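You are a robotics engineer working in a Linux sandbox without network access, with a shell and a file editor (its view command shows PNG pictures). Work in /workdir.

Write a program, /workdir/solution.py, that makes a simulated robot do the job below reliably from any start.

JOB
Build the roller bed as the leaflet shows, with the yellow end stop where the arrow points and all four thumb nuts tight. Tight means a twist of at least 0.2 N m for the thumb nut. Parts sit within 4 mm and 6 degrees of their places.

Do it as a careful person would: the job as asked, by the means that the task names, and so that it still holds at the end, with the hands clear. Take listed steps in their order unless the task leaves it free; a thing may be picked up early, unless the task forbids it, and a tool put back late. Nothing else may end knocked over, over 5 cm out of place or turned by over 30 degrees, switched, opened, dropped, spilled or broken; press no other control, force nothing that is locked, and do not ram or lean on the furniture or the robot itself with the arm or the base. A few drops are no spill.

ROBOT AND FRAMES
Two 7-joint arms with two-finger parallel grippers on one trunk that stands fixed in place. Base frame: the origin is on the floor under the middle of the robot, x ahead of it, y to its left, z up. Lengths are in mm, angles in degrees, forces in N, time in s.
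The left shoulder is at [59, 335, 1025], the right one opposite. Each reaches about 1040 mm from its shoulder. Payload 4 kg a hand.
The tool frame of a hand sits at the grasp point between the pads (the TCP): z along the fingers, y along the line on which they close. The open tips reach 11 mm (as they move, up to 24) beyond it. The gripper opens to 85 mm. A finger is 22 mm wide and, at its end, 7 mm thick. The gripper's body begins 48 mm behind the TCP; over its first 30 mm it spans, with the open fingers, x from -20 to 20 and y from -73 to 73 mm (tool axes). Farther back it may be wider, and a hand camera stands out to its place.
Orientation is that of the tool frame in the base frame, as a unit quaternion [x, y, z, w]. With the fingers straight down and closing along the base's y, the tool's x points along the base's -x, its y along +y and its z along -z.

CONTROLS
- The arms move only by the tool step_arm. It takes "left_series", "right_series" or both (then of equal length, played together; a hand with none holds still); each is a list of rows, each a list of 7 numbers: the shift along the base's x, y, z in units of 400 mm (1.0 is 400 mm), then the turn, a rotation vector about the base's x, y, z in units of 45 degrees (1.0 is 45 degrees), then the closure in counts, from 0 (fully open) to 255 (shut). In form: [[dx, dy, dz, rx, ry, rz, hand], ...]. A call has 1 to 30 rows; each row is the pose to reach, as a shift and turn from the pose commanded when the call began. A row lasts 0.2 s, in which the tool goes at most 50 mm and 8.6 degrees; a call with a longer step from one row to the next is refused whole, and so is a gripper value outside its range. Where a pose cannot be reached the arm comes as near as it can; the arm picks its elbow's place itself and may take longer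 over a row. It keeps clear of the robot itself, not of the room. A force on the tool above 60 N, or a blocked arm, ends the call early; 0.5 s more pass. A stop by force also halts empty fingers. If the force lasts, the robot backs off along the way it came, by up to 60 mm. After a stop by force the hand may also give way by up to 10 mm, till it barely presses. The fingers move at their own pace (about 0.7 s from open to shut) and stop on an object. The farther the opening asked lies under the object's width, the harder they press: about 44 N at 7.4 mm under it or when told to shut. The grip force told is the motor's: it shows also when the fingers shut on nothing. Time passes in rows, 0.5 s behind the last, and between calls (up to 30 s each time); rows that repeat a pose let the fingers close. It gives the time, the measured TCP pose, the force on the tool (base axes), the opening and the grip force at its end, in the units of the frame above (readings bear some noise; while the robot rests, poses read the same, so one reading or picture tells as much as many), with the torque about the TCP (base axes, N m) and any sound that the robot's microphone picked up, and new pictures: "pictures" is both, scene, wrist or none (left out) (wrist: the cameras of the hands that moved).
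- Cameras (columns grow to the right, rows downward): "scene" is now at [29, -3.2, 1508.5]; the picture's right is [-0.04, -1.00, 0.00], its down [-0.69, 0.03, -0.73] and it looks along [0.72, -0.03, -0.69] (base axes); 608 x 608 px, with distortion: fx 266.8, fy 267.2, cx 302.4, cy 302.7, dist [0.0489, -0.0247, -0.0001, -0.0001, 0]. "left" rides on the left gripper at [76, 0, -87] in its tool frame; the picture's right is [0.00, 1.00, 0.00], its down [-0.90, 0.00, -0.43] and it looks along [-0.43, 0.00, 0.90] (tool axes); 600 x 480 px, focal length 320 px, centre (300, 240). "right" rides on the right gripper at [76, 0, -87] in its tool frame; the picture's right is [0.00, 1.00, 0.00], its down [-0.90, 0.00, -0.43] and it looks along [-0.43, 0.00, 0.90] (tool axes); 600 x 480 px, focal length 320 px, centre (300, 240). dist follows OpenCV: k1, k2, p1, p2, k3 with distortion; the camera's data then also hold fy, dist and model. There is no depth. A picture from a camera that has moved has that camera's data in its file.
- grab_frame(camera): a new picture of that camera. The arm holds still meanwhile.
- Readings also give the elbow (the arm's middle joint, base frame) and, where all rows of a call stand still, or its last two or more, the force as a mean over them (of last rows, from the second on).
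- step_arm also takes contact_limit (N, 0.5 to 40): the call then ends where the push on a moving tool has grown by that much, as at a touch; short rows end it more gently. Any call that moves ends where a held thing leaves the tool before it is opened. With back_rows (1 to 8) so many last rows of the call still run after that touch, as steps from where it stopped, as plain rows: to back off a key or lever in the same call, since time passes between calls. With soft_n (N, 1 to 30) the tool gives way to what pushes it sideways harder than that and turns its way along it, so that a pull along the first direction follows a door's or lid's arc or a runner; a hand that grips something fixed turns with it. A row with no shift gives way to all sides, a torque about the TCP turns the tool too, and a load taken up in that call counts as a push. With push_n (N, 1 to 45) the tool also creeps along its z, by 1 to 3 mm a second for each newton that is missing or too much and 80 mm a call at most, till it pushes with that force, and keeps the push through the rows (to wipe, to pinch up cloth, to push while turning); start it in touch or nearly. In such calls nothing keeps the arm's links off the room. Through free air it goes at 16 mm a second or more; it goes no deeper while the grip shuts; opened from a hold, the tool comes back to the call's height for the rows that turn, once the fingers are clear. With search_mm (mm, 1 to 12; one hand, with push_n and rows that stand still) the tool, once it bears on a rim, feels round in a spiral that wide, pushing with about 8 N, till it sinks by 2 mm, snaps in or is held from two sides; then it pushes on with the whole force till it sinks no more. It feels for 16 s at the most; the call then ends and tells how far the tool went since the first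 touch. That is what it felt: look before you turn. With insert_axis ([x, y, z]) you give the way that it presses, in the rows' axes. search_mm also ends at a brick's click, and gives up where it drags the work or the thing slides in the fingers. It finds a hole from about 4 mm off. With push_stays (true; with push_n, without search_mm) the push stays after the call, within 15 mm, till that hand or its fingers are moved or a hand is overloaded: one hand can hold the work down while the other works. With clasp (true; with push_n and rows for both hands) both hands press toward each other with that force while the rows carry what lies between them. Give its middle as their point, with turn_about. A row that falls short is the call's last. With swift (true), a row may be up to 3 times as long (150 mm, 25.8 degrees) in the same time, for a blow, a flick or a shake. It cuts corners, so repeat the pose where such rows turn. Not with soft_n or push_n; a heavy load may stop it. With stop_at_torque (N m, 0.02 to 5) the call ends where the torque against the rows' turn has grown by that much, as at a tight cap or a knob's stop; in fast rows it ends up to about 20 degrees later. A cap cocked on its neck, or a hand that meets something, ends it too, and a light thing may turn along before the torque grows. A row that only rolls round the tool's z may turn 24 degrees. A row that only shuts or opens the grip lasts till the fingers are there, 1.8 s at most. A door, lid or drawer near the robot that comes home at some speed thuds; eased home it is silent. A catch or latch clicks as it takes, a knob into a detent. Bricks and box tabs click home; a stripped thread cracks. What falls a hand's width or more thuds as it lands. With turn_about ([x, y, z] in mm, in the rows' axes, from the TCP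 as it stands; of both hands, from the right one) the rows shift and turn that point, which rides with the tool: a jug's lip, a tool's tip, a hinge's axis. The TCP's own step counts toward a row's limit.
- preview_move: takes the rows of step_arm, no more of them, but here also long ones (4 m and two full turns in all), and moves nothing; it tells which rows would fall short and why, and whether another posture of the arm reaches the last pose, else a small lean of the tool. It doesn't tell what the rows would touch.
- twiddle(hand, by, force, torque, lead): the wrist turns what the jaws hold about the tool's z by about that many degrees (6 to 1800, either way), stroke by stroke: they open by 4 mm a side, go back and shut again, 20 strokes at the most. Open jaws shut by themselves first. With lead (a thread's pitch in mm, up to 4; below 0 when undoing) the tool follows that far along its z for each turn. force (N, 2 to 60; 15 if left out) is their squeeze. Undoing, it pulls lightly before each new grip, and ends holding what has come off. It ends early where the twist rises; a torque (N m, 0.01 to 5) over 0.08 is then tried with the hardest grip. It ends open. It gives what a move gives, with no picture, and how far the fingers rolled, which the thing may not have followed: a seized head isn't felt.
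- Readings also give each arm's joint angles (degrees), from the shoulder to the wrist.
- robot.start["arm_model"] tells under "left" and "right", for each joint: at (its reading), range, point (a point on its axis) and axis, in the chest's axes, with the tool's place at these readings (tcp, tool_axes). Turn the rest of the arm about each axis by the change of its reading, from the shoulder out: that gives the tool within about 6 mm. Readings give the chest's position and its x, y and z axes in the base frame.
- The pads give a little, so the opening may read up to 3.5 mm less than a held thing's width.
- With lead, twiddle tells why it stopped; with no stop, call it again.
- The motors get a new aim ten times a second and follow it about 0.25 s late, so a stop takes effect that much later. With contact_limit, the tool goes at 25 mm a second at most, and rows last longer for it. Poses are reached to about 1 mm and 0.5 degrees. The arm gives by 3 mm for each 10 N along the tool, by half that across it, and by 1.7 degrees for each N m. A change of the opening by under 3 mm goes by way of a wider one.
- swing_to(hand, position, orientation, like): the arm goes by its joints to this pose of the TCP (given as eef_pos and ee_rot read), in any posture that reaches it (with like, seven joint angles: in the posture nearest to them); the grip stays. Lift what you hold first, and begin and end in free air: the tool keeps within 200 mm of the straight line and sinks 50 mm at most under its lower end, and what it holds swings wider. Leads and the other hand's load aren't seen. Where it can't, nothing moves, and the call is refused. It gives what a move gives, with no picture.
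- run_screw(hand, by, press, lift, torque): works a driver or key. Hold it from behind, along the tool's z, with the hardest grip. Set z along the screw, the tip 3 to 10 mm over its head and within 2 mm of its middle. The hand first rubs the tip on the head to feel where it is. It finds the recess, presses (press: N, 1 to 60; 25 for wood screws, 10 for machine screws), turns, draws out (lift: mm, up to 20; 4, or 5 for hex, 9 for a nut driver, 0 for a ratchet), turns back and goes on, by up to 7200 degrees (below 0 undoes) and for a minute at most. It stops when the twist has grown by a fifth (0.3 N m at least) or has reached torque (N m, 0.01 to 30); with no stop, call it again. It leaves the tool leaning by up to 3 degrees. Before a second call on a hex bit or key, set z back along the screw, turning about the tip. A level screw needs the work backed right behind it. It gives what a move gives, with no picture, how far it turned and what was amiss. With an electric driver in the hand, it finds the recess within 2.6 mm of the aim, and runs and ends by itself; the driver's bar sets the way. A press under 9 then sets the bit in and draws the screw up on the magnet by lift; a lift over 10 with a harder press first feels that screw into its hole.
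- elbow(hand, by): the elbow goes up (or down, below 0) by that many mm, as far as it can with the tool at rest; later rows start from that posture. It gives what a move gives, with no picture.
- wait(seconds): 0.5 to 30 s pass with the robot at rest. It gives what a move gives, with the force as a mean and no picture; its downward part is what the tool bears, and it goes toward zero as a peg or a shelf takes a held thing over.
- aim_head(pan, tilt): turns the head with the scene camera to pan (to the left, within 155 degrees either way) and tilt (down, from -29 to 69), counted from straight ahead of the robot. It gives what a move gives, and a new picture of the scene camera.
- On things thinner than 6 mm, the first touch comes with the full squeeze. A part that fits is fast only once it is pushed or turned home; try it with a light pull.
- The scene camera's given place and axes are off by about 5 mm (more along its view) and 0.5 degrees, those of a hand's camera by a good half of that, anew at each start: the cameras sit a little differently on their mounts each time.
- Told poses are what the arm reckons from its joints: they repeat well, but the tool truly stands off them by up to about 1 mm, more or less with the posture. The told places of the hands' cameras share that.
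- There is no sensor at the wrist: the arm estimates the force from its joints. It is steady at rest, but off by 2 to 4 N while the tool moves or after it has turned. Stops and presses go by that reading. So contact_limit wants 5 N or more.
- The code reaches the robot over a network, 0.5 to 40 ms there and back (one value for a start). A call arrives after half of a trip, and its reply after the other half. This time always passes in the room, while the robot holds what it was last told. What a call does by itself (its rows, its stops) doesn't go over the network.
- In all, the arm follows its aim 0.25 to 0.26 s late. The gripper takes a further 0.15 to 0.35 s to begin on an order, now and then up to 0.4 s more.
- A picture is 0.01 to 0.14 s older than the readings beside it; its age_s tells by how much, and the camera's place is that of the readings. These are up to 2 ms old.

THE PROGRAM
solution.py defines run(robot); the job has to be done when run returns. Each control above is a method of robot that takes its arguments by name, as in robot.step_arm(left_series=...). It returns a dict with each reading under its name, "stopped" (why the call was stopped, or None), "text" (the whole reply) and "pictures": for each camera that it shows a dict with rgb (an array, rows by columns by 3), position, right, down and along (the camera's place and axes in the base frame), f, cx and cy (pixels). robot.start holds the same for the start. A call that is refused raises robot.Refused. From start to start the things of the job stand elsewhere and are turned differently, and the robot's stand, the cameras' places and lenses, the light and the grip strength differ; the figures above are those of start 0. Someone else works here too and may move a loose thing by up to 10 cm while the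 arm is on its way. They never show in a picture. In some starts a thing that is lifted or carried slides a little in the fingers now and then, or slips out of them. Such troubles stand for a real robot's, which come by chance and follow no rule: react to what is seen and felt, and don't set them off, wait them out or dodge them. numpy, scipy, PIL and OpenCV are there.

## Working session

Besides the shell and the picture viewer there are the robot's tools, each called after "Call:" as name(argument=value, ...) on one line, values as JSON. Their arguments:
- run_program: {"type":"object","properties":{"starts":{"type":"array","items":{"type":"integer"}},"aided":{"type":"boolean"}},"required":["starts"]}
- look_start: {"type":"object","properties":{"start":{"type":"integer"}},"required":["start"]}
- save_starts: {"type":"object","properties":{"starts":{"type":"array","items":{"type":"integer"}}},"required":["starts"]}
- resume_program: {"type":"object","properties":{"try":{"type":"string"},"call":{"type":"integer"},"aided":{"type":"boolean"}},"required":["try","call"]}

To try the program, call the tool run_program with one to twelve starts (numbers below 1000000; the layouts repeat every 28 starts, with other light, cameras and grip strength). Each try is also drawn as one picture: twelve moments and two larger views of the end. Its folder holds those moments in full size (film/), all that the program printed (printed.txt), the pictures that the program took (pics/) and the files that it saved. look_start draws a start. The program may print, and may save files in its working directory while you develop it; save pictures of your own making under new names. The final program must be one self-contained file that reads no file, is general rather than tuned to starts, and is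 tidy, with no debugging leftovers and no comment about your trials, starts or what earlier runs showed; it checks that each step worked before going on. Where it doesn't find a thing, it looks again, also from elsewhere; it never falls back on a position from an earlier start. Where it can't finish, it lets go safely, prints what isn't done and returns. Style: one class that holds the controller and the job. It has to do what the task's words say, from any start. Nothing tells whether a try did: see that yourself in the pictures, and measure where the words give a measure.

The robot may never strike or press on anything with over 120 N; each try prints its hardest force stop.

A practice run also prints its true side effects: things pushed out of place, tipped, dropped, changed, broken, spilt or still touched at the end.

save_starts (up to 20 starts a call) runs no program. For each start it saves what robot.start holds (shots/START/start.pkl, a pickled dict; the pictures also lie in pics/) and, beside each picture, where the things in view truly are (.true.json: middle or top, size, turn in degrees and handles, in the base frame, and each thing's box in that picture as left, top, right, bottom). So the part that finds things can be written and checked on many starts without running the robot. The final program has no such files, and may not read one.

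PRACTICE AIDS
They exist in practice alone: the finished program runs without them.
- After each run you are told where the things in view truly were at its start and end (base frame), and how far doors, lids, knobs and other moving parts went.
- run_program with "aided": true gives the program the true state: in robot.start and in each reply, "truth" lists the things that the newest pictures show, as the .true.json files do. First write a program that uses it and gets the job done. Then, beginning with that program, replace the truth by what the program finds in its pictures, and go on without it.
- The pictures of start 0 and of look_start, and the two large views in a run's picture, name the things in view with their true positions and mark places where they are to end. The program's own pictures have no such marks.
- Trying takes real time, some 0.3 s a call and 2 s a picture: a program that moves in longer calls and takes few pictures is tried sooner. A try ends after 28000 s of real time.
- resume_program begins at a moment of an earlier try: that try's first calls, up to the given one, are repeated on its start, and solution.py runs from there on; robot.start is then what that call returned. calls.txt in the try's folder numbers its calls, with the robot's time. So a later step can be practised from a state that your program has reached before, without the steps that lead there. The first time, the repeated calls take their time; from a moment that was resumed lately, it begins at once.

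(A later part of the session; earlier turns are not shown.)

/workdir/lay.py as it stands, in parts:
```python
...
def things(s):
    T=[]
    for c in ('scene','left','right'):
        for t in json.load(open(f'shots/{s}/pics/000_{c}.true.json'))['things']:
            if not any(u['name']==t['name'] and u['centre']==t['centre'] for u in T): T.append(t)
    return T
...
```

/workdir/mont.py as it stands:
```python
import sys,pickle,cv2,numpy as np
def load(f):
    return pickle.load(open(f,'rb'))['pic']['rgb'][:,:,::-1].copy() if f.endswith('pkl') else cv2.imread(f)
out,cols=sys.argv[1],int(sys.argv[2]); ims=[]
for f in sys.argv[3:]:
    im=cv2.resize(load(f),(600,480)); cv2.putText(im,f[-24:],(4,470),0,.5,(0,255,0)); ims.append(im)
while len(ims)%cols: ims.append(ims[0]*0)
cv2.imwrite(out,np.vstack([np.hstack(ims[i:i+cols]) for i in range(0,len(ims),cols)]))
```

View /workdir/pics/a.png

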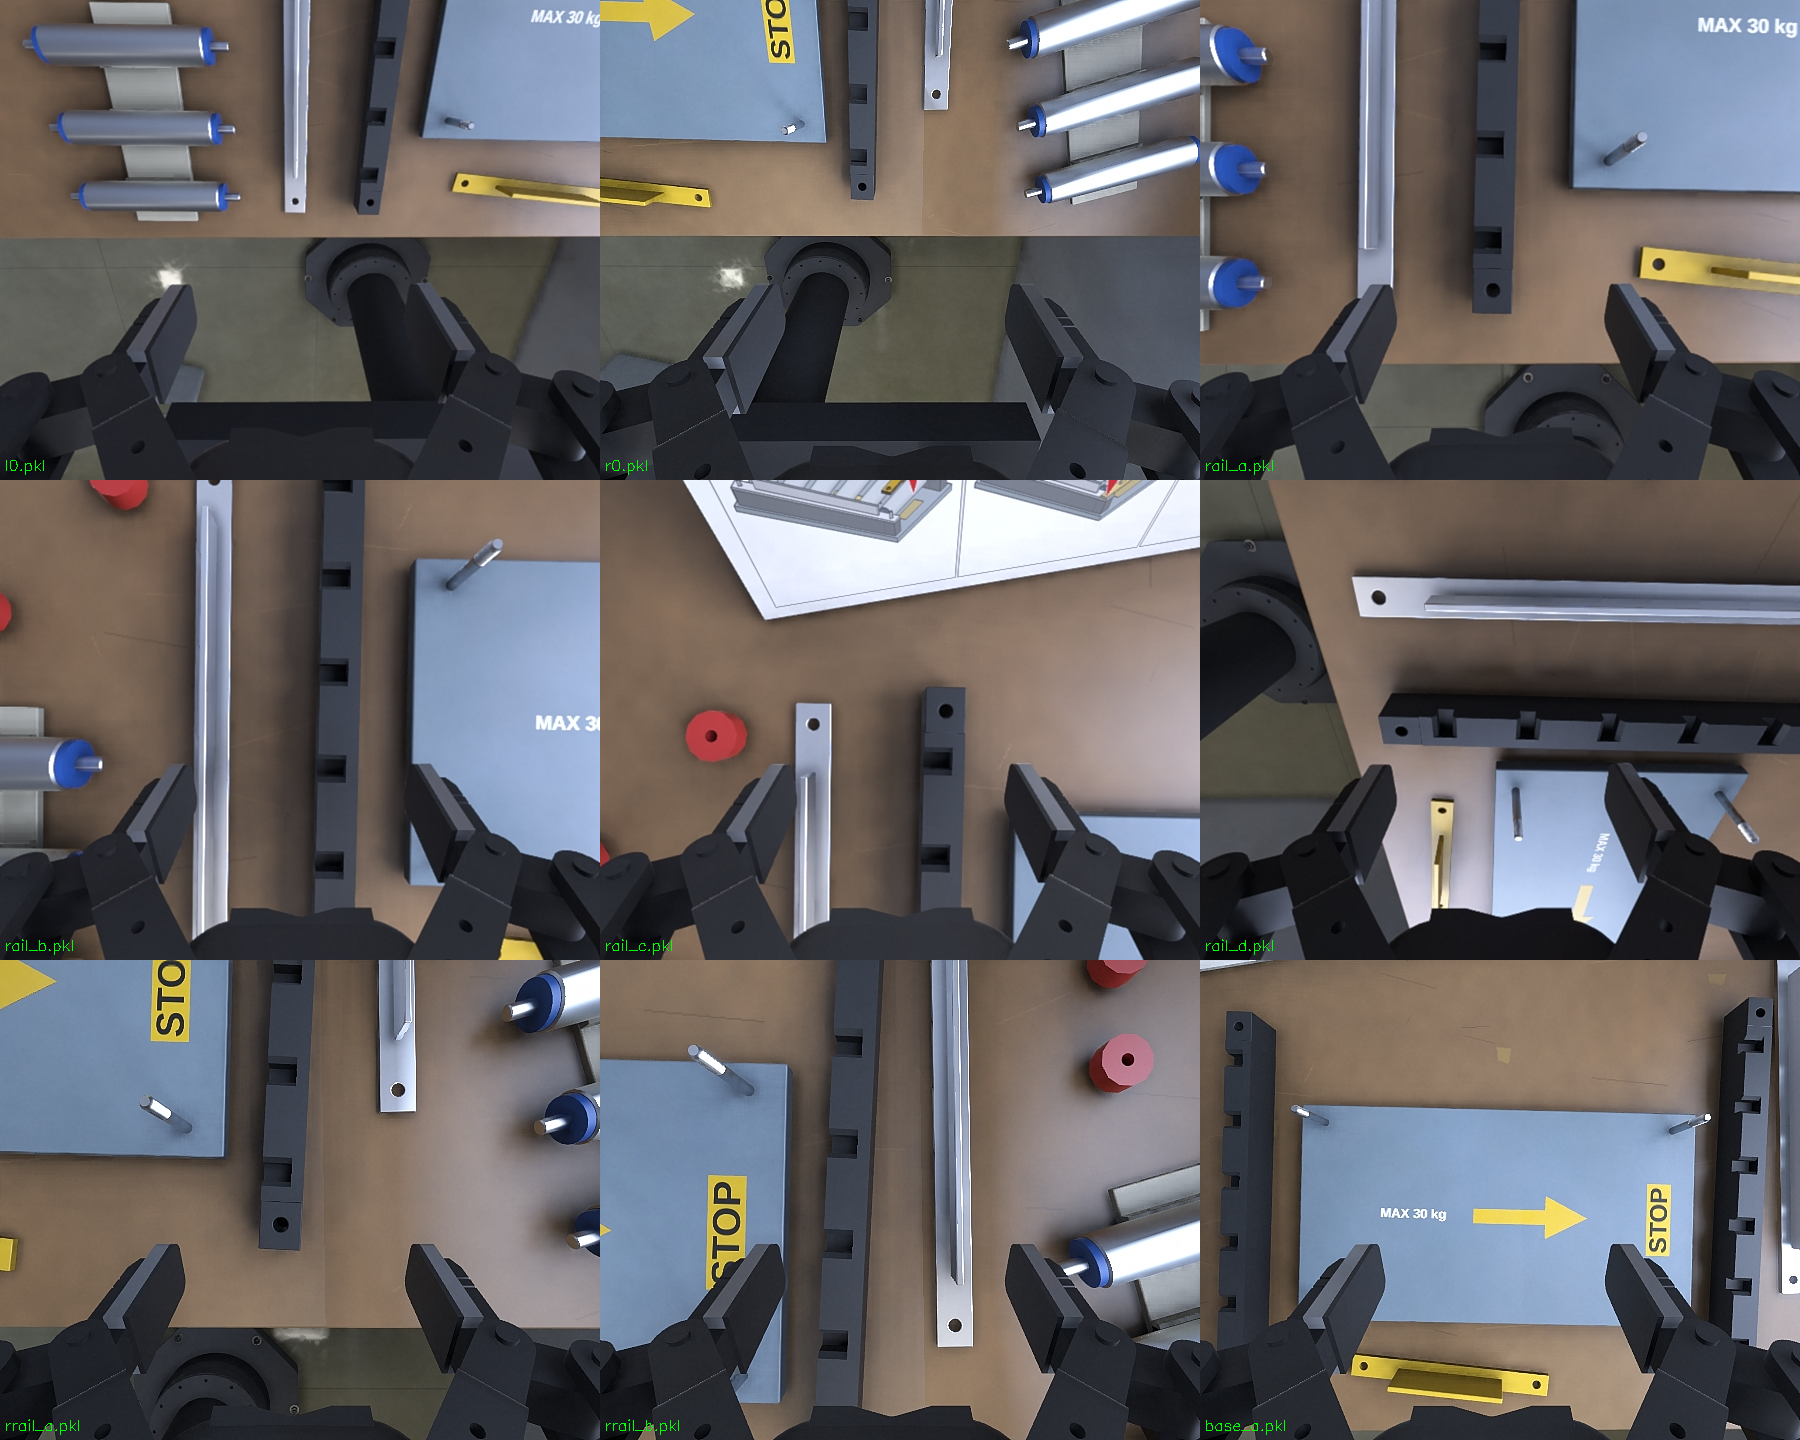

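```bash
cd /workdir/runs/005_start0; cat > /workdir/vis.py <<'E'
import pickle,cv2,numpy as np
def L(f): return pickle.load(open(f if f.endswith('pkl') else f+'.pkl','rb'))['pic']
def proj(p,X):
    d=np.asarray(X,float)-p['position']; z=d@p['along']
    return np.stack([p['cx']+p['f']*(d@p['right'])/z,p['cy']+p['f']*(d@p['down'])/z],-1)
def ray(p,u,v):
    return p['position'],p['along']+p['right']*(u-p['cx'])/p['f']+p['down']*(v-p['cy'])/p['f']
def hit(p,u,v,z):
    o,d=ray(p,u,v);return o+d*(z-o[2])/d[2]
def tri(*obs):
    A=np.zeros((3,3));b=np.zeros(3)
    for p,u,v in obs:
        o,d=ray(p,u,v);d/=np.linalg.norm(d);M=np.eye(3)-np.outer(d,d);A+=M;b+=M@o
    return np.linalg.solve(A,b)
def ortho(p,c,yaw,z,w,h,s=10,gamma=1,grid=5):
    a=np.radians(yaw);u=np.array([np.cos(a),np.sin(a),0]);v=np.array([np.sin(a),-np.cos(a),0])
    I,J=np.meshgrid(np.arange(int(w*s))/s-w/2,np.arange(int(h*s))/s-h/2)
    X=np.array([c[0],c[1],z])+I[...,None]*u+J[...,None]*v
    q=proj(p,X).astype(np.float32)
    im=cv2.remap(p['rgb'][:,:,::-1].copy(),q[...,0],q[...,1],cv2.INTER_CUBIC)
    im=(255*(im/255.)**gamma).astype(np.uint8)
    if grid:
        for i in range(-int(w/2/grid),int(w/2/grid)+1):
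            for j in range(-int(h/2/grid),int(h/2/grid)+1):
                cv2.circle(im,(int((i*grid+w/2)*s),int((j*grid+h/2)*s)),2 if (i or j) else 4,(0,255,0),-1)
    return im
E
PYTHONPATH=/workdir python3 -c "
from vis import *
a=L('rail_a');b=L('rail_b');c=L('rail_c');d=L('rail_d');ra=L('rrail_a');rb=L('rrail_b')
print('rail holes',hit(a,293,290,768),hit(c,346,231,768),hit(d,201,251,768))
print('keeper',hit(c,213,244,743),hit(d,179,117,743),hit(ra,398,130,743),hit(rb,355,365,743))
ba=L('base_a')
print('stop',hit(ba,163.5,406,743),hit(ba,336.5,425,743))
print('stud tops',hit(a,442,137,797),hit(b,497,64,797),hit(ra,145,141,797),hit(rb,94,90,797))
print('stud',tri((a,442,137),(d,318,358)),tri((b,497,64),(d,555,360)))
ims=[ortho(a,(560,186),-2,768,70,36,12,.6),ortho(c,(816,177),-2,768,70,36,12,.6),ortho(d,(560,186),-2,768,70,36,12,.6),ortho(c,(810,249),-1,743,70,36,12),ortho(d,(555,253),-1,743,70,36,12),ortho(ra,(645,-282),1,743,70,36,12),ortho(a,(610,122),0,797,70,36,12),ortho(rb,(769,-368),0,758,70,36,12)]
cv2.imwrite('/workdir/pics/a.png',np.vstack([np.hstack(ims[i:i+2]) for i in range(0,8,2)]))
"
```

```text
Traceback (most recent call last):
  File "<string>", line 2, in <module>
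    from vis import *
  File "/workdir/vis.py", line 1, in <module>
    import pickle,cv2,numpy as np
ModuleNotFoundError: No module named 'cv2'
```

View /workdir/pics/a.png

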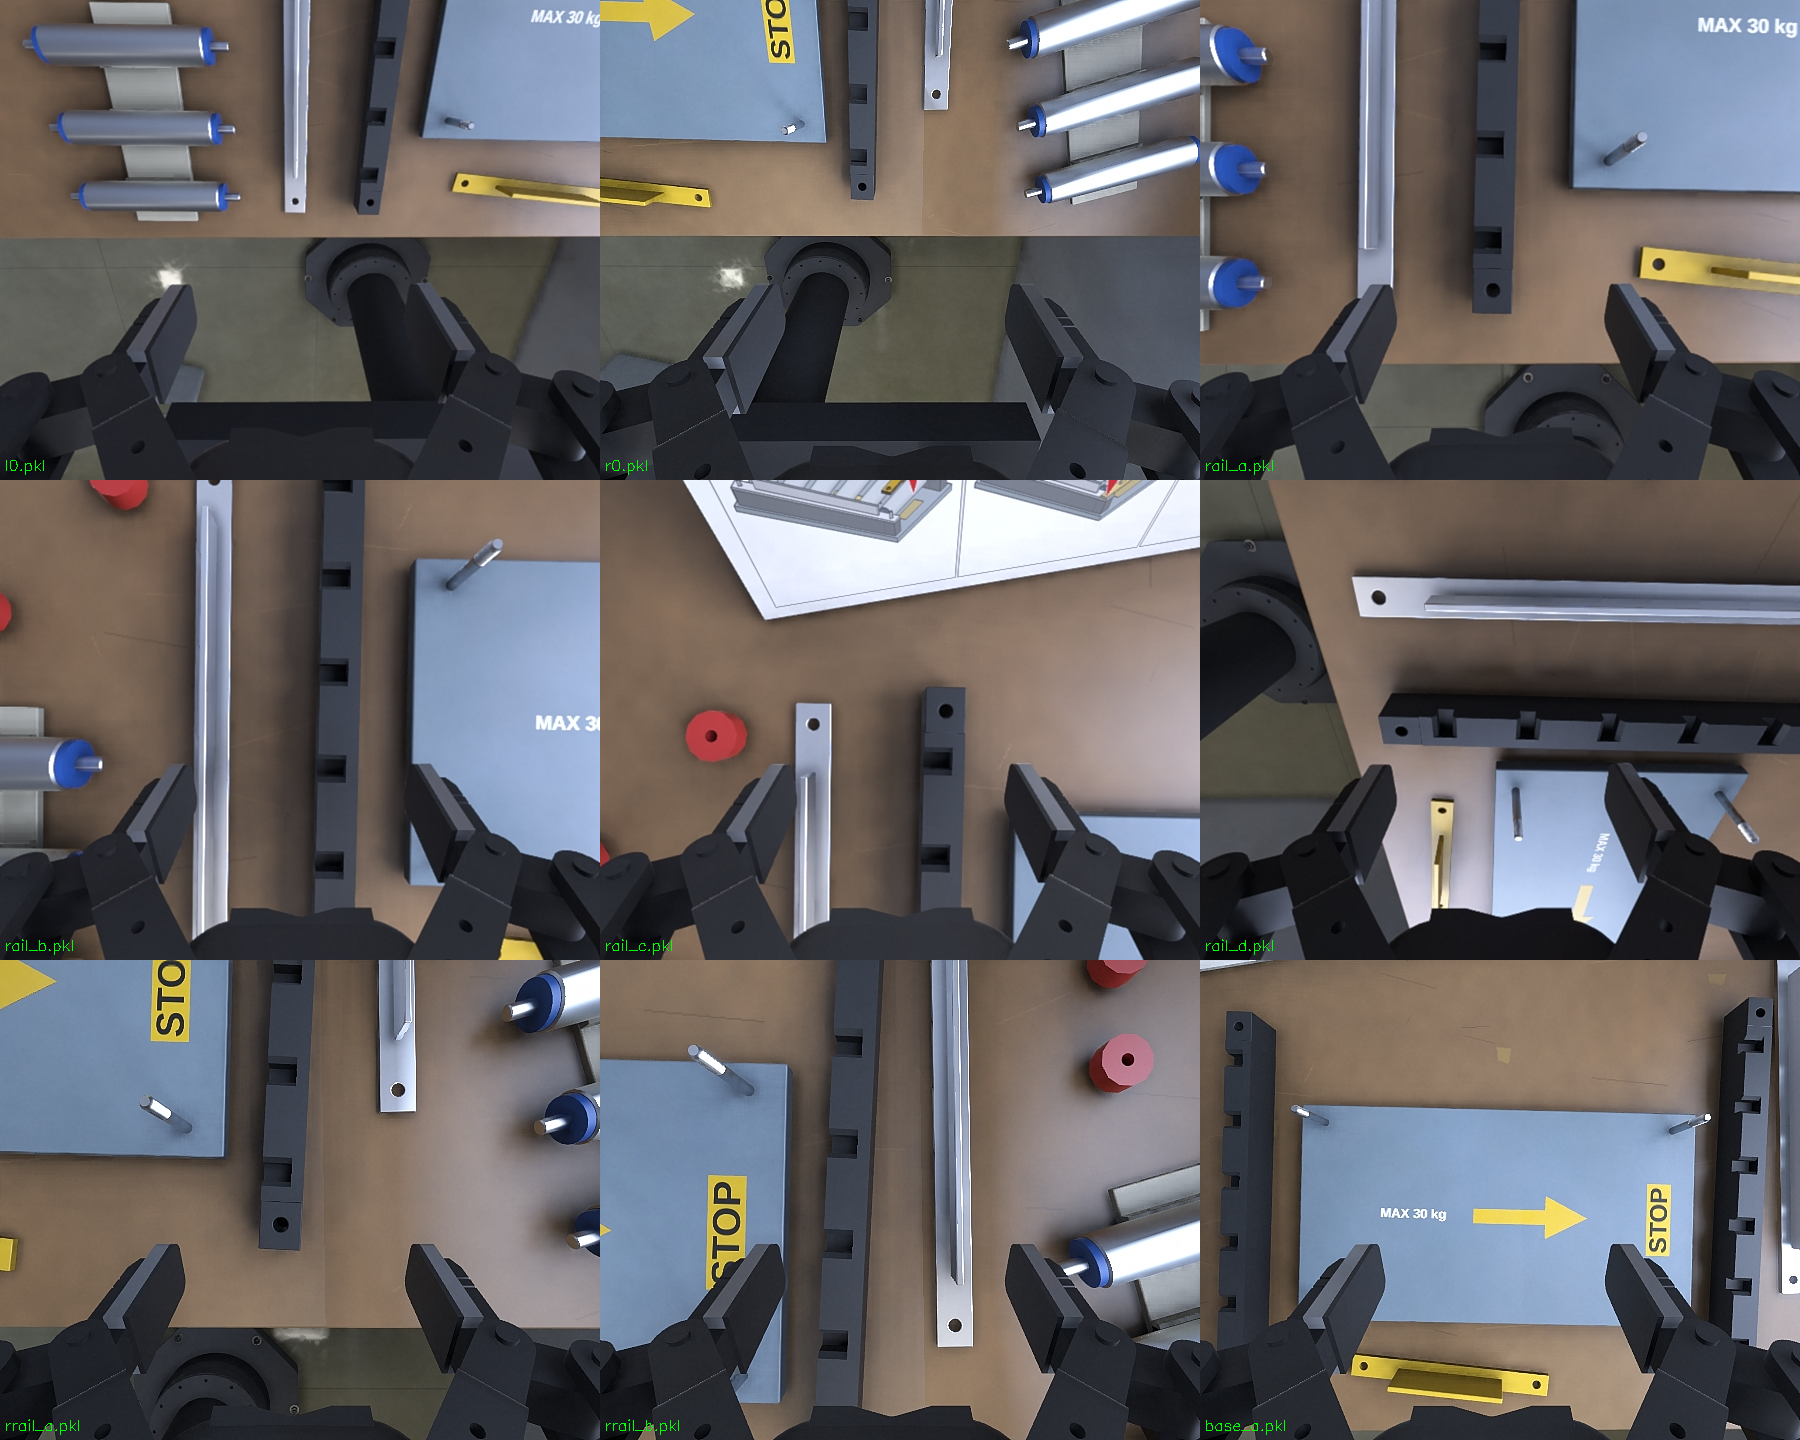

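```bash
cd /workdir; echo $PYTHONPATH; python3 -c "
import os
from vis import *
print(cv2.__version__,np.__version__)
os.chdir('runs/005_start0')
a=L('rail_a');b=L('rail_b');c=L('rail_c');d=L('rail_d');ra=L('rrail_a');rb=L('rrail_b')
print('rail holes',hit(a,293,290,768),hit(c,346,231,768),hit(d,201,251,768))
print('keeper',hit(c,213,244,743),hit(d,179,117,743),hit(ra,398,130,743),hit(rb,355,365,743))
ba=L('base_a')
print('stop',hit(ba,163.5,406,743),hit(ba,336.5,425,743))
print('stud tops',hit(a,442,137,797),hit(b,497,64,797),hit(ra,145,141,797),hit(rb,94,90,797))
print('stud',tri((a,442,137),(d,318,358)),tri((b,497,64),(d,555,360)))
ims=[ortho(a,(560,186),-2,768,70,36,12,.6),ortho(c,(816,177),-2,768,70,36,12,.6),ortho(d,(560,186),-2,768,70,36,12,.6),ortho(c,(810,249),-1,743,70,36,12),ortho(d,(555,253),-1,743,70,36,12),ortho(ra,(645,-282),1,743,70,36,12),ortho(a,(610,122),0,797,70,36,12),ortho(rb,(769,-368),0,758,70,36,12)]
cv2.imwrite('/workdir/pics/a.png',np.vstack([np.hstack(ims[i:i+2]) for i in range(0,8,2)]))
"
```

```text
4.12.0 2.3.5
rail holes [546.27359335 184.33580775 768.        ] [834.88591734 178.15120623 768.        ] [546.31935742 188.4678408  768.        ]
keeper [828.51967021 247.87195931 743.        ] [539.37002011 252.78547321 743.        ] [ 630.72430244 -280.36723351  743.        ] [ 630.52113519 -280.25796322  743.        ]
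stop [556.34937422  92.77815787 743.        ] [539.99655784 -56.75581138 743.        ]
stud tops [609.89072497 126.25080722 797.        ] [757.24906694 125.49393707 797.        ] [ 607.7100939  -166.76141388  797.        ] [ 757.82333065 -170.0697543   797.        ]
stud [612.35001391 122.18558264 787.22964215] [764.47109613 115.61886251 782.24686077]
```

View /workdir/pics/a.png

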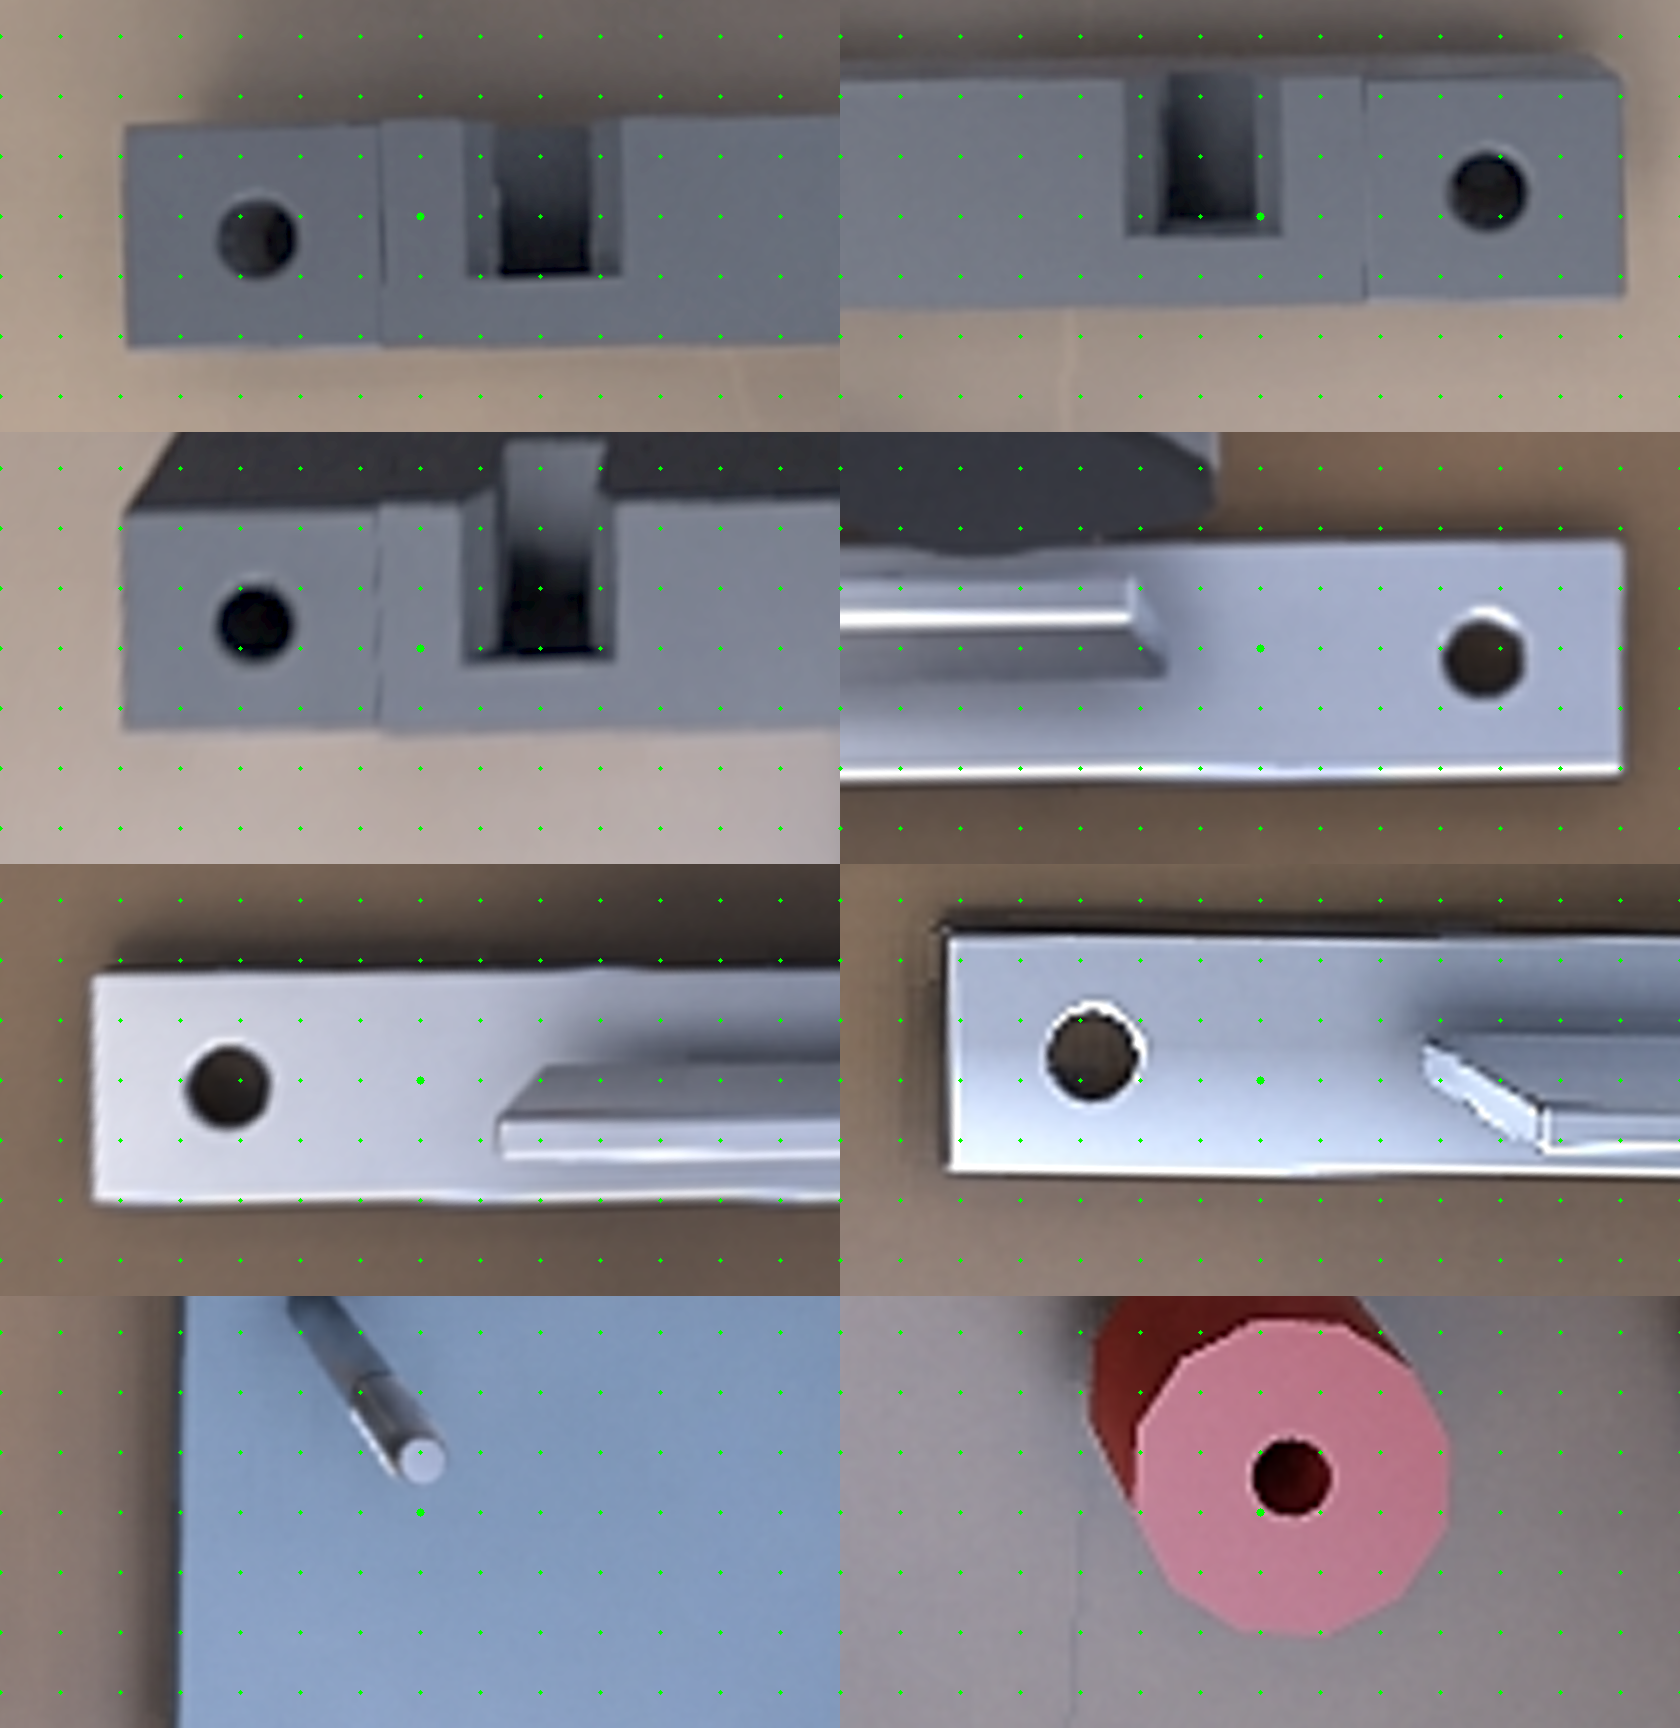

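```bash
cd /workdir; python3 -c "
from lay import *
for s in range(28):
    T=things(s); print(s,[(t['name'][:4],t['yaw']) for t in T if t['name'] in('notched rail','keeper strip','end stop')],[ (t['name'],t['size'],t['foot_top_z']) for t in T if t['name'] not in('notched rail','keeper strip','end stop','roller','thumb nut','roller bed base')])
" | cut -c1-220
cat > lib0.py <<'E'
import numpy as np, pickle, cv2
from scipy.spatial.transform import Rotation as Rot
DOWN=Rot.from_quat([0,1,0,0])
def ori(yaw=0,pitch=0):
    return Rot.from_euler('z',yaw,degrees=True)*Rot.from_euler('y',pitch,degrees=True)*DOWN
class R:
    def __init__(s,robot):
        s.r=robot; s.last=robot.start; s.g={'left':0,'right':0}; s.n=0; s.c={}
    def pose(s,h):
        return np.array(s.last[h+'_eef_pos'],float),Rot.from_quat(s.last[h+'_ee_rot'])
    def sync(s,h):
        p,R=s.pose(h); y=R.apply([0,1,0]); yaw=(np.degrees(np.arctan2(y[1],y[0]))-90)%360
        z=R.apply([0,0,1]); u=np.array([np.cos(np.radians(yaw)),np.sin(np.radians(yaw)),0])
        s.c[h]=(p,yaw,np.degrees(np.arctan2(-z@u,-z[2])))
    def home(s):
        for h,sg in(('left',1),('right',-1)):
            s.last=s.r.swing_to(hand=h,position=[560,250*sg,950],orientation=list(ori(180).as_quat()),like=[5,40,0,70,0,70,0]); s.show(h)
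            s.c[h]=(np.array([560,250*sg,950.]),180,0)
    def rows(s,h,p,yaw,pitch,step,n=None):
        p0,y0,t0=s.c[h]; R0=ori(y0,t0)
        yaw=y0 if yaw is None else yaw; pitch=t0 if pitch is None else pitch
        d=np.array(p,float)-p0
        n=n or int(max(1,np.ceil(np.linalg.norm(d)/step),np.ceil(np.hypot(yaw-y0,pitch-t0)/8)))
        s.c[h]=(np.array(p,float),yaw,pitch)
        return [[float(x) for x in list(d*k/n/400)+list((ori(y0+(yaw-y0)*k/n,t0+(pitch-t0)*k/n)*R0.inv()).as_rotvec(degrees=True)/45)+[s.g[h]]] for k in range(1,n+1)]
    def go(s,h,p=None,yaw=None,pitch=None,g=None,step=45,hold=0,**kw):
        if g is not None: s.g[h]=g
        rows=s.rows(h,s.c[h][0] if p is None else p,yaw,pitch,step)
        rows+=[rows[-1]]*hold
        s.last=s.r.step_arm(**{h+'_series':rows},**kw)
        s.show(h)
        if s.last['stopped']: s.sync(h)
        return s.last
    def show(s,h):
        l=s.last; e=''
        if h in s.c:
            p,R=s.pose(h); e=(np.round(p-s.c[h][0],1),np.round((R*ori(*s.c[h][1:]).inv()).as_rotvec(degrees=True),2))
        print(h[0],'t',l['clock'],l[h+'_eef_pos'],*e,'F',l[h+'_contact_force'],'T',l[h+'_wrist_torque'],'w',l[h+'_width'],l[h+'_grasp_force'],'J',[round(j) for j in l[h+'_joint angles']],l['stopped'])
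    def pic(s,c,name=None):
        r=s.r.grab_frame(camera=c)
        p=r['pictures'][c]
        pickle.dump({'pic':p,'truth':r.get('truth'),'pose':None if c=='scene' else (s.last[c+'_eef_pos'],s.last[c+'_ee_rot'])},open(f'{name or s.n}.pkl','wb')); s.n+=1
        return r
    def look(r,h,cam,target,yaw,name):
        d=np.array(target,float)-cam
        u=np.array([np.cos(np.radians(yaw)),np.sin(np.radians(yaw)),0])
        pitch=25.5-np.degrees(np.arctan2(d@u,-d[2]))
        p=np.array(cam,float)-ori(yaw,pitch).apply([76,0,-87])
        r.go(h,p,yaw,pitch,hold=2); r.pic(h,name)
E
cat lib0.py > solution.py; cat >> solution.py <<'E'
def run(robot):
    r=R(robot); r.home()
    r.go('left',[600,200,900],180,0)
    for k in range(3):
        r.last=robot.wait(seconds=0.5); r.show('left')
    for k in range(3):
        r.go('left',r.c['left'][0]+[0.3,0.3,0],r.c['left'][1]+.1)
    r.look('left',[610,380,920],[610,380,760],180,'roll_a')
    r.look('left',[640,340,900],[780,340,770],180,'nut_a')
    r.look('left',[620,100,945],[620,100,760],180,'stud_a')
    r.look('left',[560,15,925],[560,15,760],180,'stop_a')
    r.look('left',[480,120,900],[620,120,790],180,'stud_b')
    r.look('left',[600,140,930],[600,50,760],90,'stud_c')
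    r.look('left',[570,250,920],[570,380,760],270,'roll_b')
    r.look('left',[590,100,930],[590,210,760],270,'rail_e')
    r.go('left',[610,120,860],180,0,hold=2)
    r.go('left',g=150,hold=3); r.pic('left','g150')
    r.go('left',g=200,hold=3); r.pic('left','g200')
    r.go('left',g=255,hold=3); r.pic('left','g255')
    r.go('left',[640,60,790],180,0,hold=2)
    r.go('left',[640,60,750],step=3,contact_limit=5); print(r.last['text'])
    r.go('left',[640,60,850],g=120)
    r.go('left',[612,121,850])
    r.go('left',[612,121,795],hold=2)
    r.go('left',g=255,hold=4); r.pic('left','grip')
    for k in range(4):
        r.go('left',r.c['left'][0]+[-3,0,0],hold=2)
    r.go('left',g=120,hold=3)
    r.go('left',r.c['left'][0]+[0,0,80],hold=2)
E
```

```text
0 [('notc', -2.0), ('keep', -1.0), ('notc', -3.0), ('keep', 1.0), ('end ', -96.0)] []
1 [('notc', 1.0), ('keep', 1.0), ('notc', 2.0), ('keep', -2.0), ('end ', -88.0)] []
2 [('notc', 1.0), ('keep', 0.0), ('notc', -2.0), ('keep', 0.0), ('end ', -95.0)] []
3 [('notc', -3.0), ('keep', -2.0), ('notc', 0.0), ('keep', 1.0), ('end ', -103.0)] []
4 [('notc', 3.0), ('keep', -4.0), ('notc', 1.0), ('keep', 2.0), ('end ', -89.0)] [('roller rest', [60.0, 180.0, 10.0], [740.0, 750.0])]
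5 [('notc', 2.0), ('keep', 0.0), ('notc', 0.0), ('keep', 0.0), ('end ', -88.0)] [('roller rest', [60.0, 180.0, 10.0], [740.0, 750.0])]
6 [('notc', -1.0), ('keep', 2.0), ('notc', -2.0), ('keep', 0.0), ('end ', -101.0)] [('roller rest', [60.0, 180.0, 10.0], [740.0, 750.0])]
7 [('notc', 3.0), ('keep', 0.0), ('notc', 0.0), ('keep', 1.0), ('end ', -92.0)] []
8 [('notc', 0.0), ('keep', -1.0), ('notc', 5.0), ('keep', 2.0), ('end ', -79.0)] []
9 [('notc', 2.0), ('keep', -2.0), ('notc', 0.0), ('keep', 0.0), ('end ', -78.0)] []
10 [('notc', 0.0), ('keep', 0.0), ('notc', 0.0), ('keep', 1.0), ('end ', -90.0)] []
11 [('notc', 1.0), ('keep', 1.0), ('notc', -3.0), ('keep', 0.0), ('end ', -91.0)] []
12 [('notc', 0.0), ('keep', -1.0), ('notc', -2.0), ('keep', 0.0), ('end ', -93.0)] []
13 [('notc', 0.0), ('keep', -1.0), ('notc', 4.0), ('keep', 4.0), ('end ', -86.0)] []
14 [('notc', 0.0), ('keep', 5.0), ('notc', 1.0), ('keep', 2.0), ('end ', -89.0)] []
15 [('notc', 0.0), ('keep', 0.0), ('notc', 6.0), ('keep', 3.0), ('end ', -94.0)] []
16 [('notc', -4.0), ('keep', 0.0), ('notc', -1.0), ('keep', 0.0), ('end ', -79.0)] [('roller rest', [60.0, 180.0, 10.0], [740.0, 750.0])]
17 [('notc', 0.0), ('keep', -1.0), ('notc', 3.0), ('keep', -6.0), ('end ', -91.0)] []
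18 [('notc', -5.0), ('keep', 0.0), ('notc', -2.0), ('keep', -2.0), ('end ', -96.0)] [('roller rest', [60.0, 180.0, 10.0], [740.0, 750.0])]
19 [('notc', -1.0), ('keep', -1.0), ('notc', 1.0), ('keep', 0.0), ('end ', -89.0)] []
20 [('notc', 0.0), ('keep', 1.0), ('notc', -2.0), ('keep', 0.0), ('end ', -80.0)] []
21 [('notc', -1.0), ('keep', -5.0), ('notc', 1.0), ('keep', 2.0), ('end ', -91.0)] []
22 [('notc', 0.0), ('keep', -2.0), ('notc', -1.0), ('keep', -1.0), ('end ', -116.0)] []
23 [('notc', 2.0), ('keep', 0.0), ('notc', 0.0), ('keep', 1.0), ('end ', -84.0)] [('roller rest', [60.0, 180.0, 10.0], [740.0, 750.0])]
24 [('notc', 4.0), ('keep', -3.0), ('notc', 0.0), ('keep', -1.0), ('end ', -90.0)] []
25 [('notc', 0.0), ('keep', 2.0), ('notc', 3.0), ('keep', 0.0), ('end ', -92.0)] []
26 [('notc', 0.0), ('keep', -1.0), ('notc', 0.0), ('keep', 3.0), ('end ', -87.0)] []
27 [('notc', 0.0), ('keep', -3.0), ('notc', -3.0), ('keep', -4.0), ('end ', -86.0)] []
```

Call:
run_program(starts=[0], aided=true)

```text
start 0: the program ran to its end; ended at 71 s after 45 calls; force stops 0; side effects: none; picture: runs/006_start0/film.png
truly, at the start (base frame, mm): roller bed base middle [684.0, -26.0, 769.0], turned -91.0 degrees; notched rail middle [688.0, 181.0, 754.0], turned -2.0 degrees; keeper strip middle [682.0, 251.0, 751.0], turned -1.0 degrees; notched rail middle [701.0, -227.0, 754.0], turned -3.0 degrees; keeper strip middle [773.0, -280.0, 751.0], turned 1.0 degrees; roller middle [547.0, 381.0, 759.0], turned -91.0 degrees; roller middle [607.0, 381.0, 759.0], turned -91.0 degrees; roller middle [667.0, 380.0, 759.0], turned -91.0 degrees; roller middle [568.0, -440.0, 759.0], turned -74.0 degrees; roller middle [626.0, -423.0, 759.0], turned -74.0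 degrees; roller middle [683.0, -407.0, 759.0], turned -74.0 degrees; end stop middle [546.0, 15.0, 756.0], turned -96.0 degrees; thumb nut middle [821.0, 299.0, 749.0], turned 4.0 degrees; thumb nut middle [750.0, 376.0, 749.0], turned 15.0 degrees; thumb nut middle [826.0, -367.0, 749.0], turned -19.0 degrees; thumb nut middle [769.0, -368.0, 749.0], turned 12.0 degrees
truly, at the end (base frame, mm): roller bed base middle [680.0, -26.0, 769.0], turned -90.0 degrees; notched rail middle [688.0, 181.0, 754.0], turned -2.0 degrees; keeper strip middle [682.0, 251.0, 751.0], turned -1.0 degrees; notched rail middle [701.0, -227.0, 754.0], turned -3.0 degrees; keeper strip middle [773.0, -280.0, 751.0], turned 1.0 degrees; roller middle [547.0, 381.0, 759.0], turned -91.0 degrees; roller middle [607.0, 381.0, 759.0], turned -91.0 degrees; roller middle [667.0, 380.0, 759.0], turned -91.0 degrees; roller middle [568.0, -440.0, 759.0], turned -74.0 degrees; roller middle [626.0, -423.0, 759.0], turned -74.0 degrees; roller middle [683.0, -407.0, 759.0], turned -74.0 degrees; end stop middle [546.0, 15.0, 756.0], turned -96.0 degrees; thumb nut middle [769.0, -368.0, 749.0], turned 12.0 degrees; roller rest middle [626.0, -423.0, 745.0], turned -74.0 degrees; roller rest middle [607.0, 381.0, 745.0], turned -91.0 degrees; roller bed leaflet middle [1015.0, 84.0, 873.0], turned -81.0 degrees

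left_eef_pos: [640.4, 60.1, 776.2]
left_ee_rot: [1.0, 0.002, -0.001, 0.001]
left_contact_force: [0.3, -0.7, 2.2]
left_wrist_torque: [0.19, 0.21, -0.01]
left_width: 0.0
left_grasp_force: 34.4
left_joint angles: [41.3, 64.2, 41.2, 59.6, -39.7, 68.8, -3.8]
left_elbow: [351.1, 84.0, 1204.0]
right_eef_pos: [560.0, -249.9, 949.9]
right_ee_rot: [1.0, -0.003, -0.001, 0.001]
right_contact_force: [-0.3, -3.9, -2.1]
right_wrist_torque: [0.87, -0.15, -0.01]
right_width: 85.3
right_grasp_force: 0.0
right_joint angles: [4.6, 31.6, -7.1, 81.9, 4.1, 66.8, -12.6]
right_elbow: [279.8, -317.9, 1382.9]
left joints allow a turn about the tool's z of: [220.0, -180.0]
chest position: [0.1, -0.0, 1024.8]
chest axes: [[1.0, 0.0, 0.0], [0.0, 1.0, 0.0], [0.0, 0.0, 1.0]]
head pan, tilt: [-2.1, 43.5]
stopped in row 7 (left hand): the force on the tool changed by as much as was asked; the commanded pose now lies on the row's line, as far along as the tool got
l t 58.8 [639.0, 60.5, 850.1] [-1.   0.5  0.1] [-0.23 -0.34 -0.23] F [-2.0, -1.6, -0.8] T [0.44, -0.13, 0.11] w 45.6 0.0 J [41, 58, 42, 57, -36, 76, -6] None
l t 59.7 [611.3, 120.7, 849.9] [-0.7 -0.3 -0.1] [-0.34 -0.23 -0.23] F [-0.9, -0.7, 0.6] T [0.25, -0.06, -0.07] w 45.6 0.1 J [41, 53, 43, 72, -36, 69, 3] None
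l t 61.1 [611.6, 121.2, 794.6] [-0.4  0.2 -0.4] [-0.11 -0.12 -0.34] F [-0.3, -0.5, 0.8] T [0.44, 0.14, 0.1] w 45.6 0.0 J [40, 57, 41, 74, -38, 63, 5] None
l t 63.2 [611.6, 121.6, 794.8] [-0.4  0.6 -0.2] [ 0.   -0.23 -0.23] F [-0.5, 1.4, 0.6] T [0.4, 0.13, 0.11] w 6.1 43.5 J [40, 57, 41, 74, -38, 63, 5] None
l t 64.3 [611.5, 121.6, 794.8] [ 2.5  0.6 -0.2] [ 0.   -0.57 -0.23] F [5.5, 0.8, 0.8] T [0.44, 0.11, 0.08] w 6.1 43.9 J [41, 57, 41, 74, -38, 62, 5] None
l t 65.5 [609.8, 121.2, 794.7] [ 3.8  0.2 -0.3] [ 0.   -0.92 -0.23] F [8.8, 0.1, -0.5] T [0.3, 0.09, 0.12] w 6.1 43.7 J [41, 56, 41, 75, -38, 61, 5] None
l t 66.6 [606.7, 120.3, 794.9] [ 3.7 -0.7 -0.1] [-0.11 -0.8  -0.23] F [9.6, -0.8, 0.0] T [0.27, 0.1, 0.07] w 6.1 43.8 J [41, 56, 41, 76, -38, 61, 5] None
l t 67.7 [603.7, 119.5, 794.8] [ 3.7 -1.5 -0.2] [-0.11 -0.92 -0.34] F [8.8, -1.8, 0.1] T [0.38, -0.06, 0.05] w 6.1 43.9 J [42, 56, 41, 77, -38, 60, 5] None
l t 70.1 [603.7, 119.5, 794.8] [ 3.7 -1.5 -0.2] [-0.11 -0.92 -0.34] F [0.6, 0.1, -0.2] T [0.18, 0.12, 0.03] w 44.7 0.0 J [42, 56, 41, 77, -38, 60, 5] None
l t 71.4 [599.9, 120.5, 874.6] [-0.1 -0.5 -0.4] [-0.   -0.   -0.34] F [-0.6, -1.2, 0.3] T [0.44, 0.09, -0.18] w 44.7 0.1 J [42, 50, 42, 72, -33, 70, 1] None
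```

```bash
cd /workdir/runs/006_start0; head -26 printed.txt | cut -c1-200; python3 /workdir/mont.py /workdir/pics/a.png 3 roll_a.pkl nut_a.pkl stud_a.pkl stop_a.pkl stud_b.pkl stud_c.pkl roll_b.pkl rail_e.pkl g150.pkl g200.pkl g255.pkl grip.pkl
```

```text
l t 8.8 [560.1, 250.1, 950.3] F [-4.0, 0.2, 3.3] T [-0.22, -1.02, -0.52] w 85.3 0.0 J [6, 32, -6, 82, 3, 67, -11] None
r t 15.5 [560.5, -249.5, 949.5] F [-0.5, -3.4, -2.2] T [0.74, -0.18, 0.15] w 85.3 0.1 J [5, 32, -7, 82, 4, 67, -13] None
l t 16.4 [600.2, 199.4, 900.4] [ 0.2 -0.6  0.4] [ 0.11  0.23 -0.23] F [-3.7, 1.6, 4.1] T [-0.54, -0.99, -0.53] w 85.3 0.1 J [11, 41, -5, 75, 4, 65, -16] None
l t 17.4 [599.7, 199.9, 900.2] [-0.3 -0.1  0.2] [ 0.    0.11 -0.23] F [-4.0, 0.8, 3.7] T [-0.44, -0.99, -0.46] w 85.3 0.0 J [11, 40, -5, 75, 4, 64, -16] None
l t 18.4 [599.6, 199.9, 900.1] [-0.4 -0.1  0.1] [ 0.    0.11 -0.23] F [-4.1, 0.9, 3.9] T [-0.44, -1.0, -0.45] w 85.3 0.1 J [11, 40, -5, 75, 4, 64, -16] None
l t 19.4 [599.6, 199.9, 900.1] [-0.4 -0.1  0.1] [ 0.    0.11 -0.23] F [-4.3, 1.1, 4.0] T [-0.46, -1.02, -0.46] w 85.3 0.0 J [11, 40, -5, 75, 4, 64, -16] None
l t 20.2 [600.6, 199.8, 900.2] [ 0.3 -0.5  0.2] [-0.    0.11 -0.33] F [-4.2, 0.9, 3.9] T [-0.4, -1.1, -0.52] w 85.3 0.1 J [11, 41, -5, 75, 4, 65, -16] None
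l t 20.9 [600.5, 201.1, 899.7] [-0.1  0.5 -0.3] [-0.    0.11  0.14] F [-3.9, 1.4, 3.8] T [-0.44, -0.98, -0.51] w 85.3 0.0 J [10, 41, -5, 75, 4, 65, -16] None
l t 21.6 [600.5, 201.0, 900.0] [-0.4  0.1  0. ] [-0.    0.11  0.04] F [-4.0, 1.2, 3.6] T [-0.38, -1.0, -0.49] w 85.3 0.0 J [10, 41, -5, 75, 4, 65, -16] None
l t 23.6 [578.6, 379.9, 809.0] [-0.3 -0.1  0.2] [-0.11 -0.15 -0.03] F [-1.4, 0.4, 2.4] T [-0.39, -0.68, -0.34] w 85.3 0.1 J [-12, 36, -6, 117, 9, 2, -1] None
l t 26.1 [700.1, 339.9, 801.6] [-0.2 -0.1  0.1] [-0.02  0.28 -0.16] F [-2.5, 1.0, 0.0] T [-0.03, -0.58, -0.51] w 85.3 0.1 J [-2, 64, -1, 122, 2, -79, 1] None
l t 29.1 [588.9, 100.0, 833.5] [ 0.   0.  -0.3] [ 0.14 -0.04 -0.09] F [-2.5, 1.6, 2.4] T [-0.48, -0.69, -0.45] w 85.3 0.1 J [58, 44, 43, 104, -45, 23, 10] None
l t 30.7 [528.9, 15.3, 813.3] [ 0.   0.3 -0.5] [ 0.14 -0.04 -0.09] F [-2.6, 0.7, 2.3] T [-0.58, -0.97, -0.42] w 85.3 0.0 J [73, 48, 48, 104, -44, 24, -4] None
l t 33.4 [548.2, 119.8, 806.9] [-0.  -0.2  0.1] [0.02 0.17 0.16] F [1.2, 0.6, 1.1] T [-0.33, -0.43, -0.14] w 85.3 0.0 J [72, 75, 29, 132, -47, -68, -37] None
l t 37.1 [600.0, 115.4, 817.0] [ 0.  -0.1 -0.1] [ 0.12  0.14 -0.07] F [-0.5, 2.6, 2.2] T [-0.15, -0.48, -0.15] w 85.3 0.0 J [24, 68, 53, 87, 85, -100, -36] None
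l t 42.9 [570.1, 295.8, 813.6] [ 0.1 -0.2 -0.4] [ 0.22 -0.22  0.05] F [-0.8, -0.5, 0.6] T [-0.2, -0.65, -0.43] w 85.3 0.0 J [63, 94, 84, 72, -26, 78, -92] None
l t 44.7 [590.0, 134.4, 820.1] [0.  0.1 0.4] [ 0.27  0.19 -0.17] F [0.6, 0.1, -0.3] T [0.04, -0.44, -0.19] w 85.3 0.1 J [57, 91, 83, 36, -29, 105, -105] None
l t 48.5 [610.3, 120.3, 860.3] [0.3 0.3 0.3] [-0.11  0.11  0.23] F [-1.9, 0.9, 4.2] T [-0.42, -0.74, -0.51] w 85.3 0.0 J [42, 53, 45, 71, -37, 71, 3] None
l t 50.4 [610.3, 120.3, 860.3] [0.3 0.3 0.3] [-0.11  0.11  0.23] F [-1.9, 1.1, 4.3] T [-0.4, -0.73, -0.48] w 35.3 0.0 J [42, 53, 45, 71, -37, 71, 3] None
l t 52.1 [610.3, 120.3, 860.3] [0.3 0.3 0.3] [-0.11  0.23  0.23] F [-1.4, 1.0, 4.2] T [-0.37, -0.66, -0.53] w 18.1 0.0 J [42, 53, 45, 71, -37, 71, 3] None
l t 53.9 [610.3, 120.3, 860.3] [0.3 0.3 0.3] [-0.11  0.11  0.23] F [-1.3, 0.9, 4.0] T [-0.39, -0.62, -0.52] w 0.0 33.8 J [42, 53, 45, 71, -37, 71, 3] None
l t 55.4 [640.1, 60.1, 789.5] [ 0.1  0.1 -0.5] [-0.11  0.23  0.23] F [-2.0, 1.7, 3.1] T [-0.85, -0.92, -0.37] w 0.0 34.1 J [41, 63, 42, 59, -39, 70, -4] None
l t 57.4 [640.4, 60.1, 776.2] [ 0.4  0.1 26.2] [-0.11  0.11  0.23] F [0.3, -0.7, 2.2] T [0.19, 0.21, -0.01] w 0.0 34.4 J [41, 64, 41, 60, -40, 69, -4] stopped in row 7 (left hand): the force on the to
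clock: 57.4
left_eef_pos: [640.4, 60.1, 776.2]
left_ee_rot: [1.0, 0.002, -0.001, 0.001]
```

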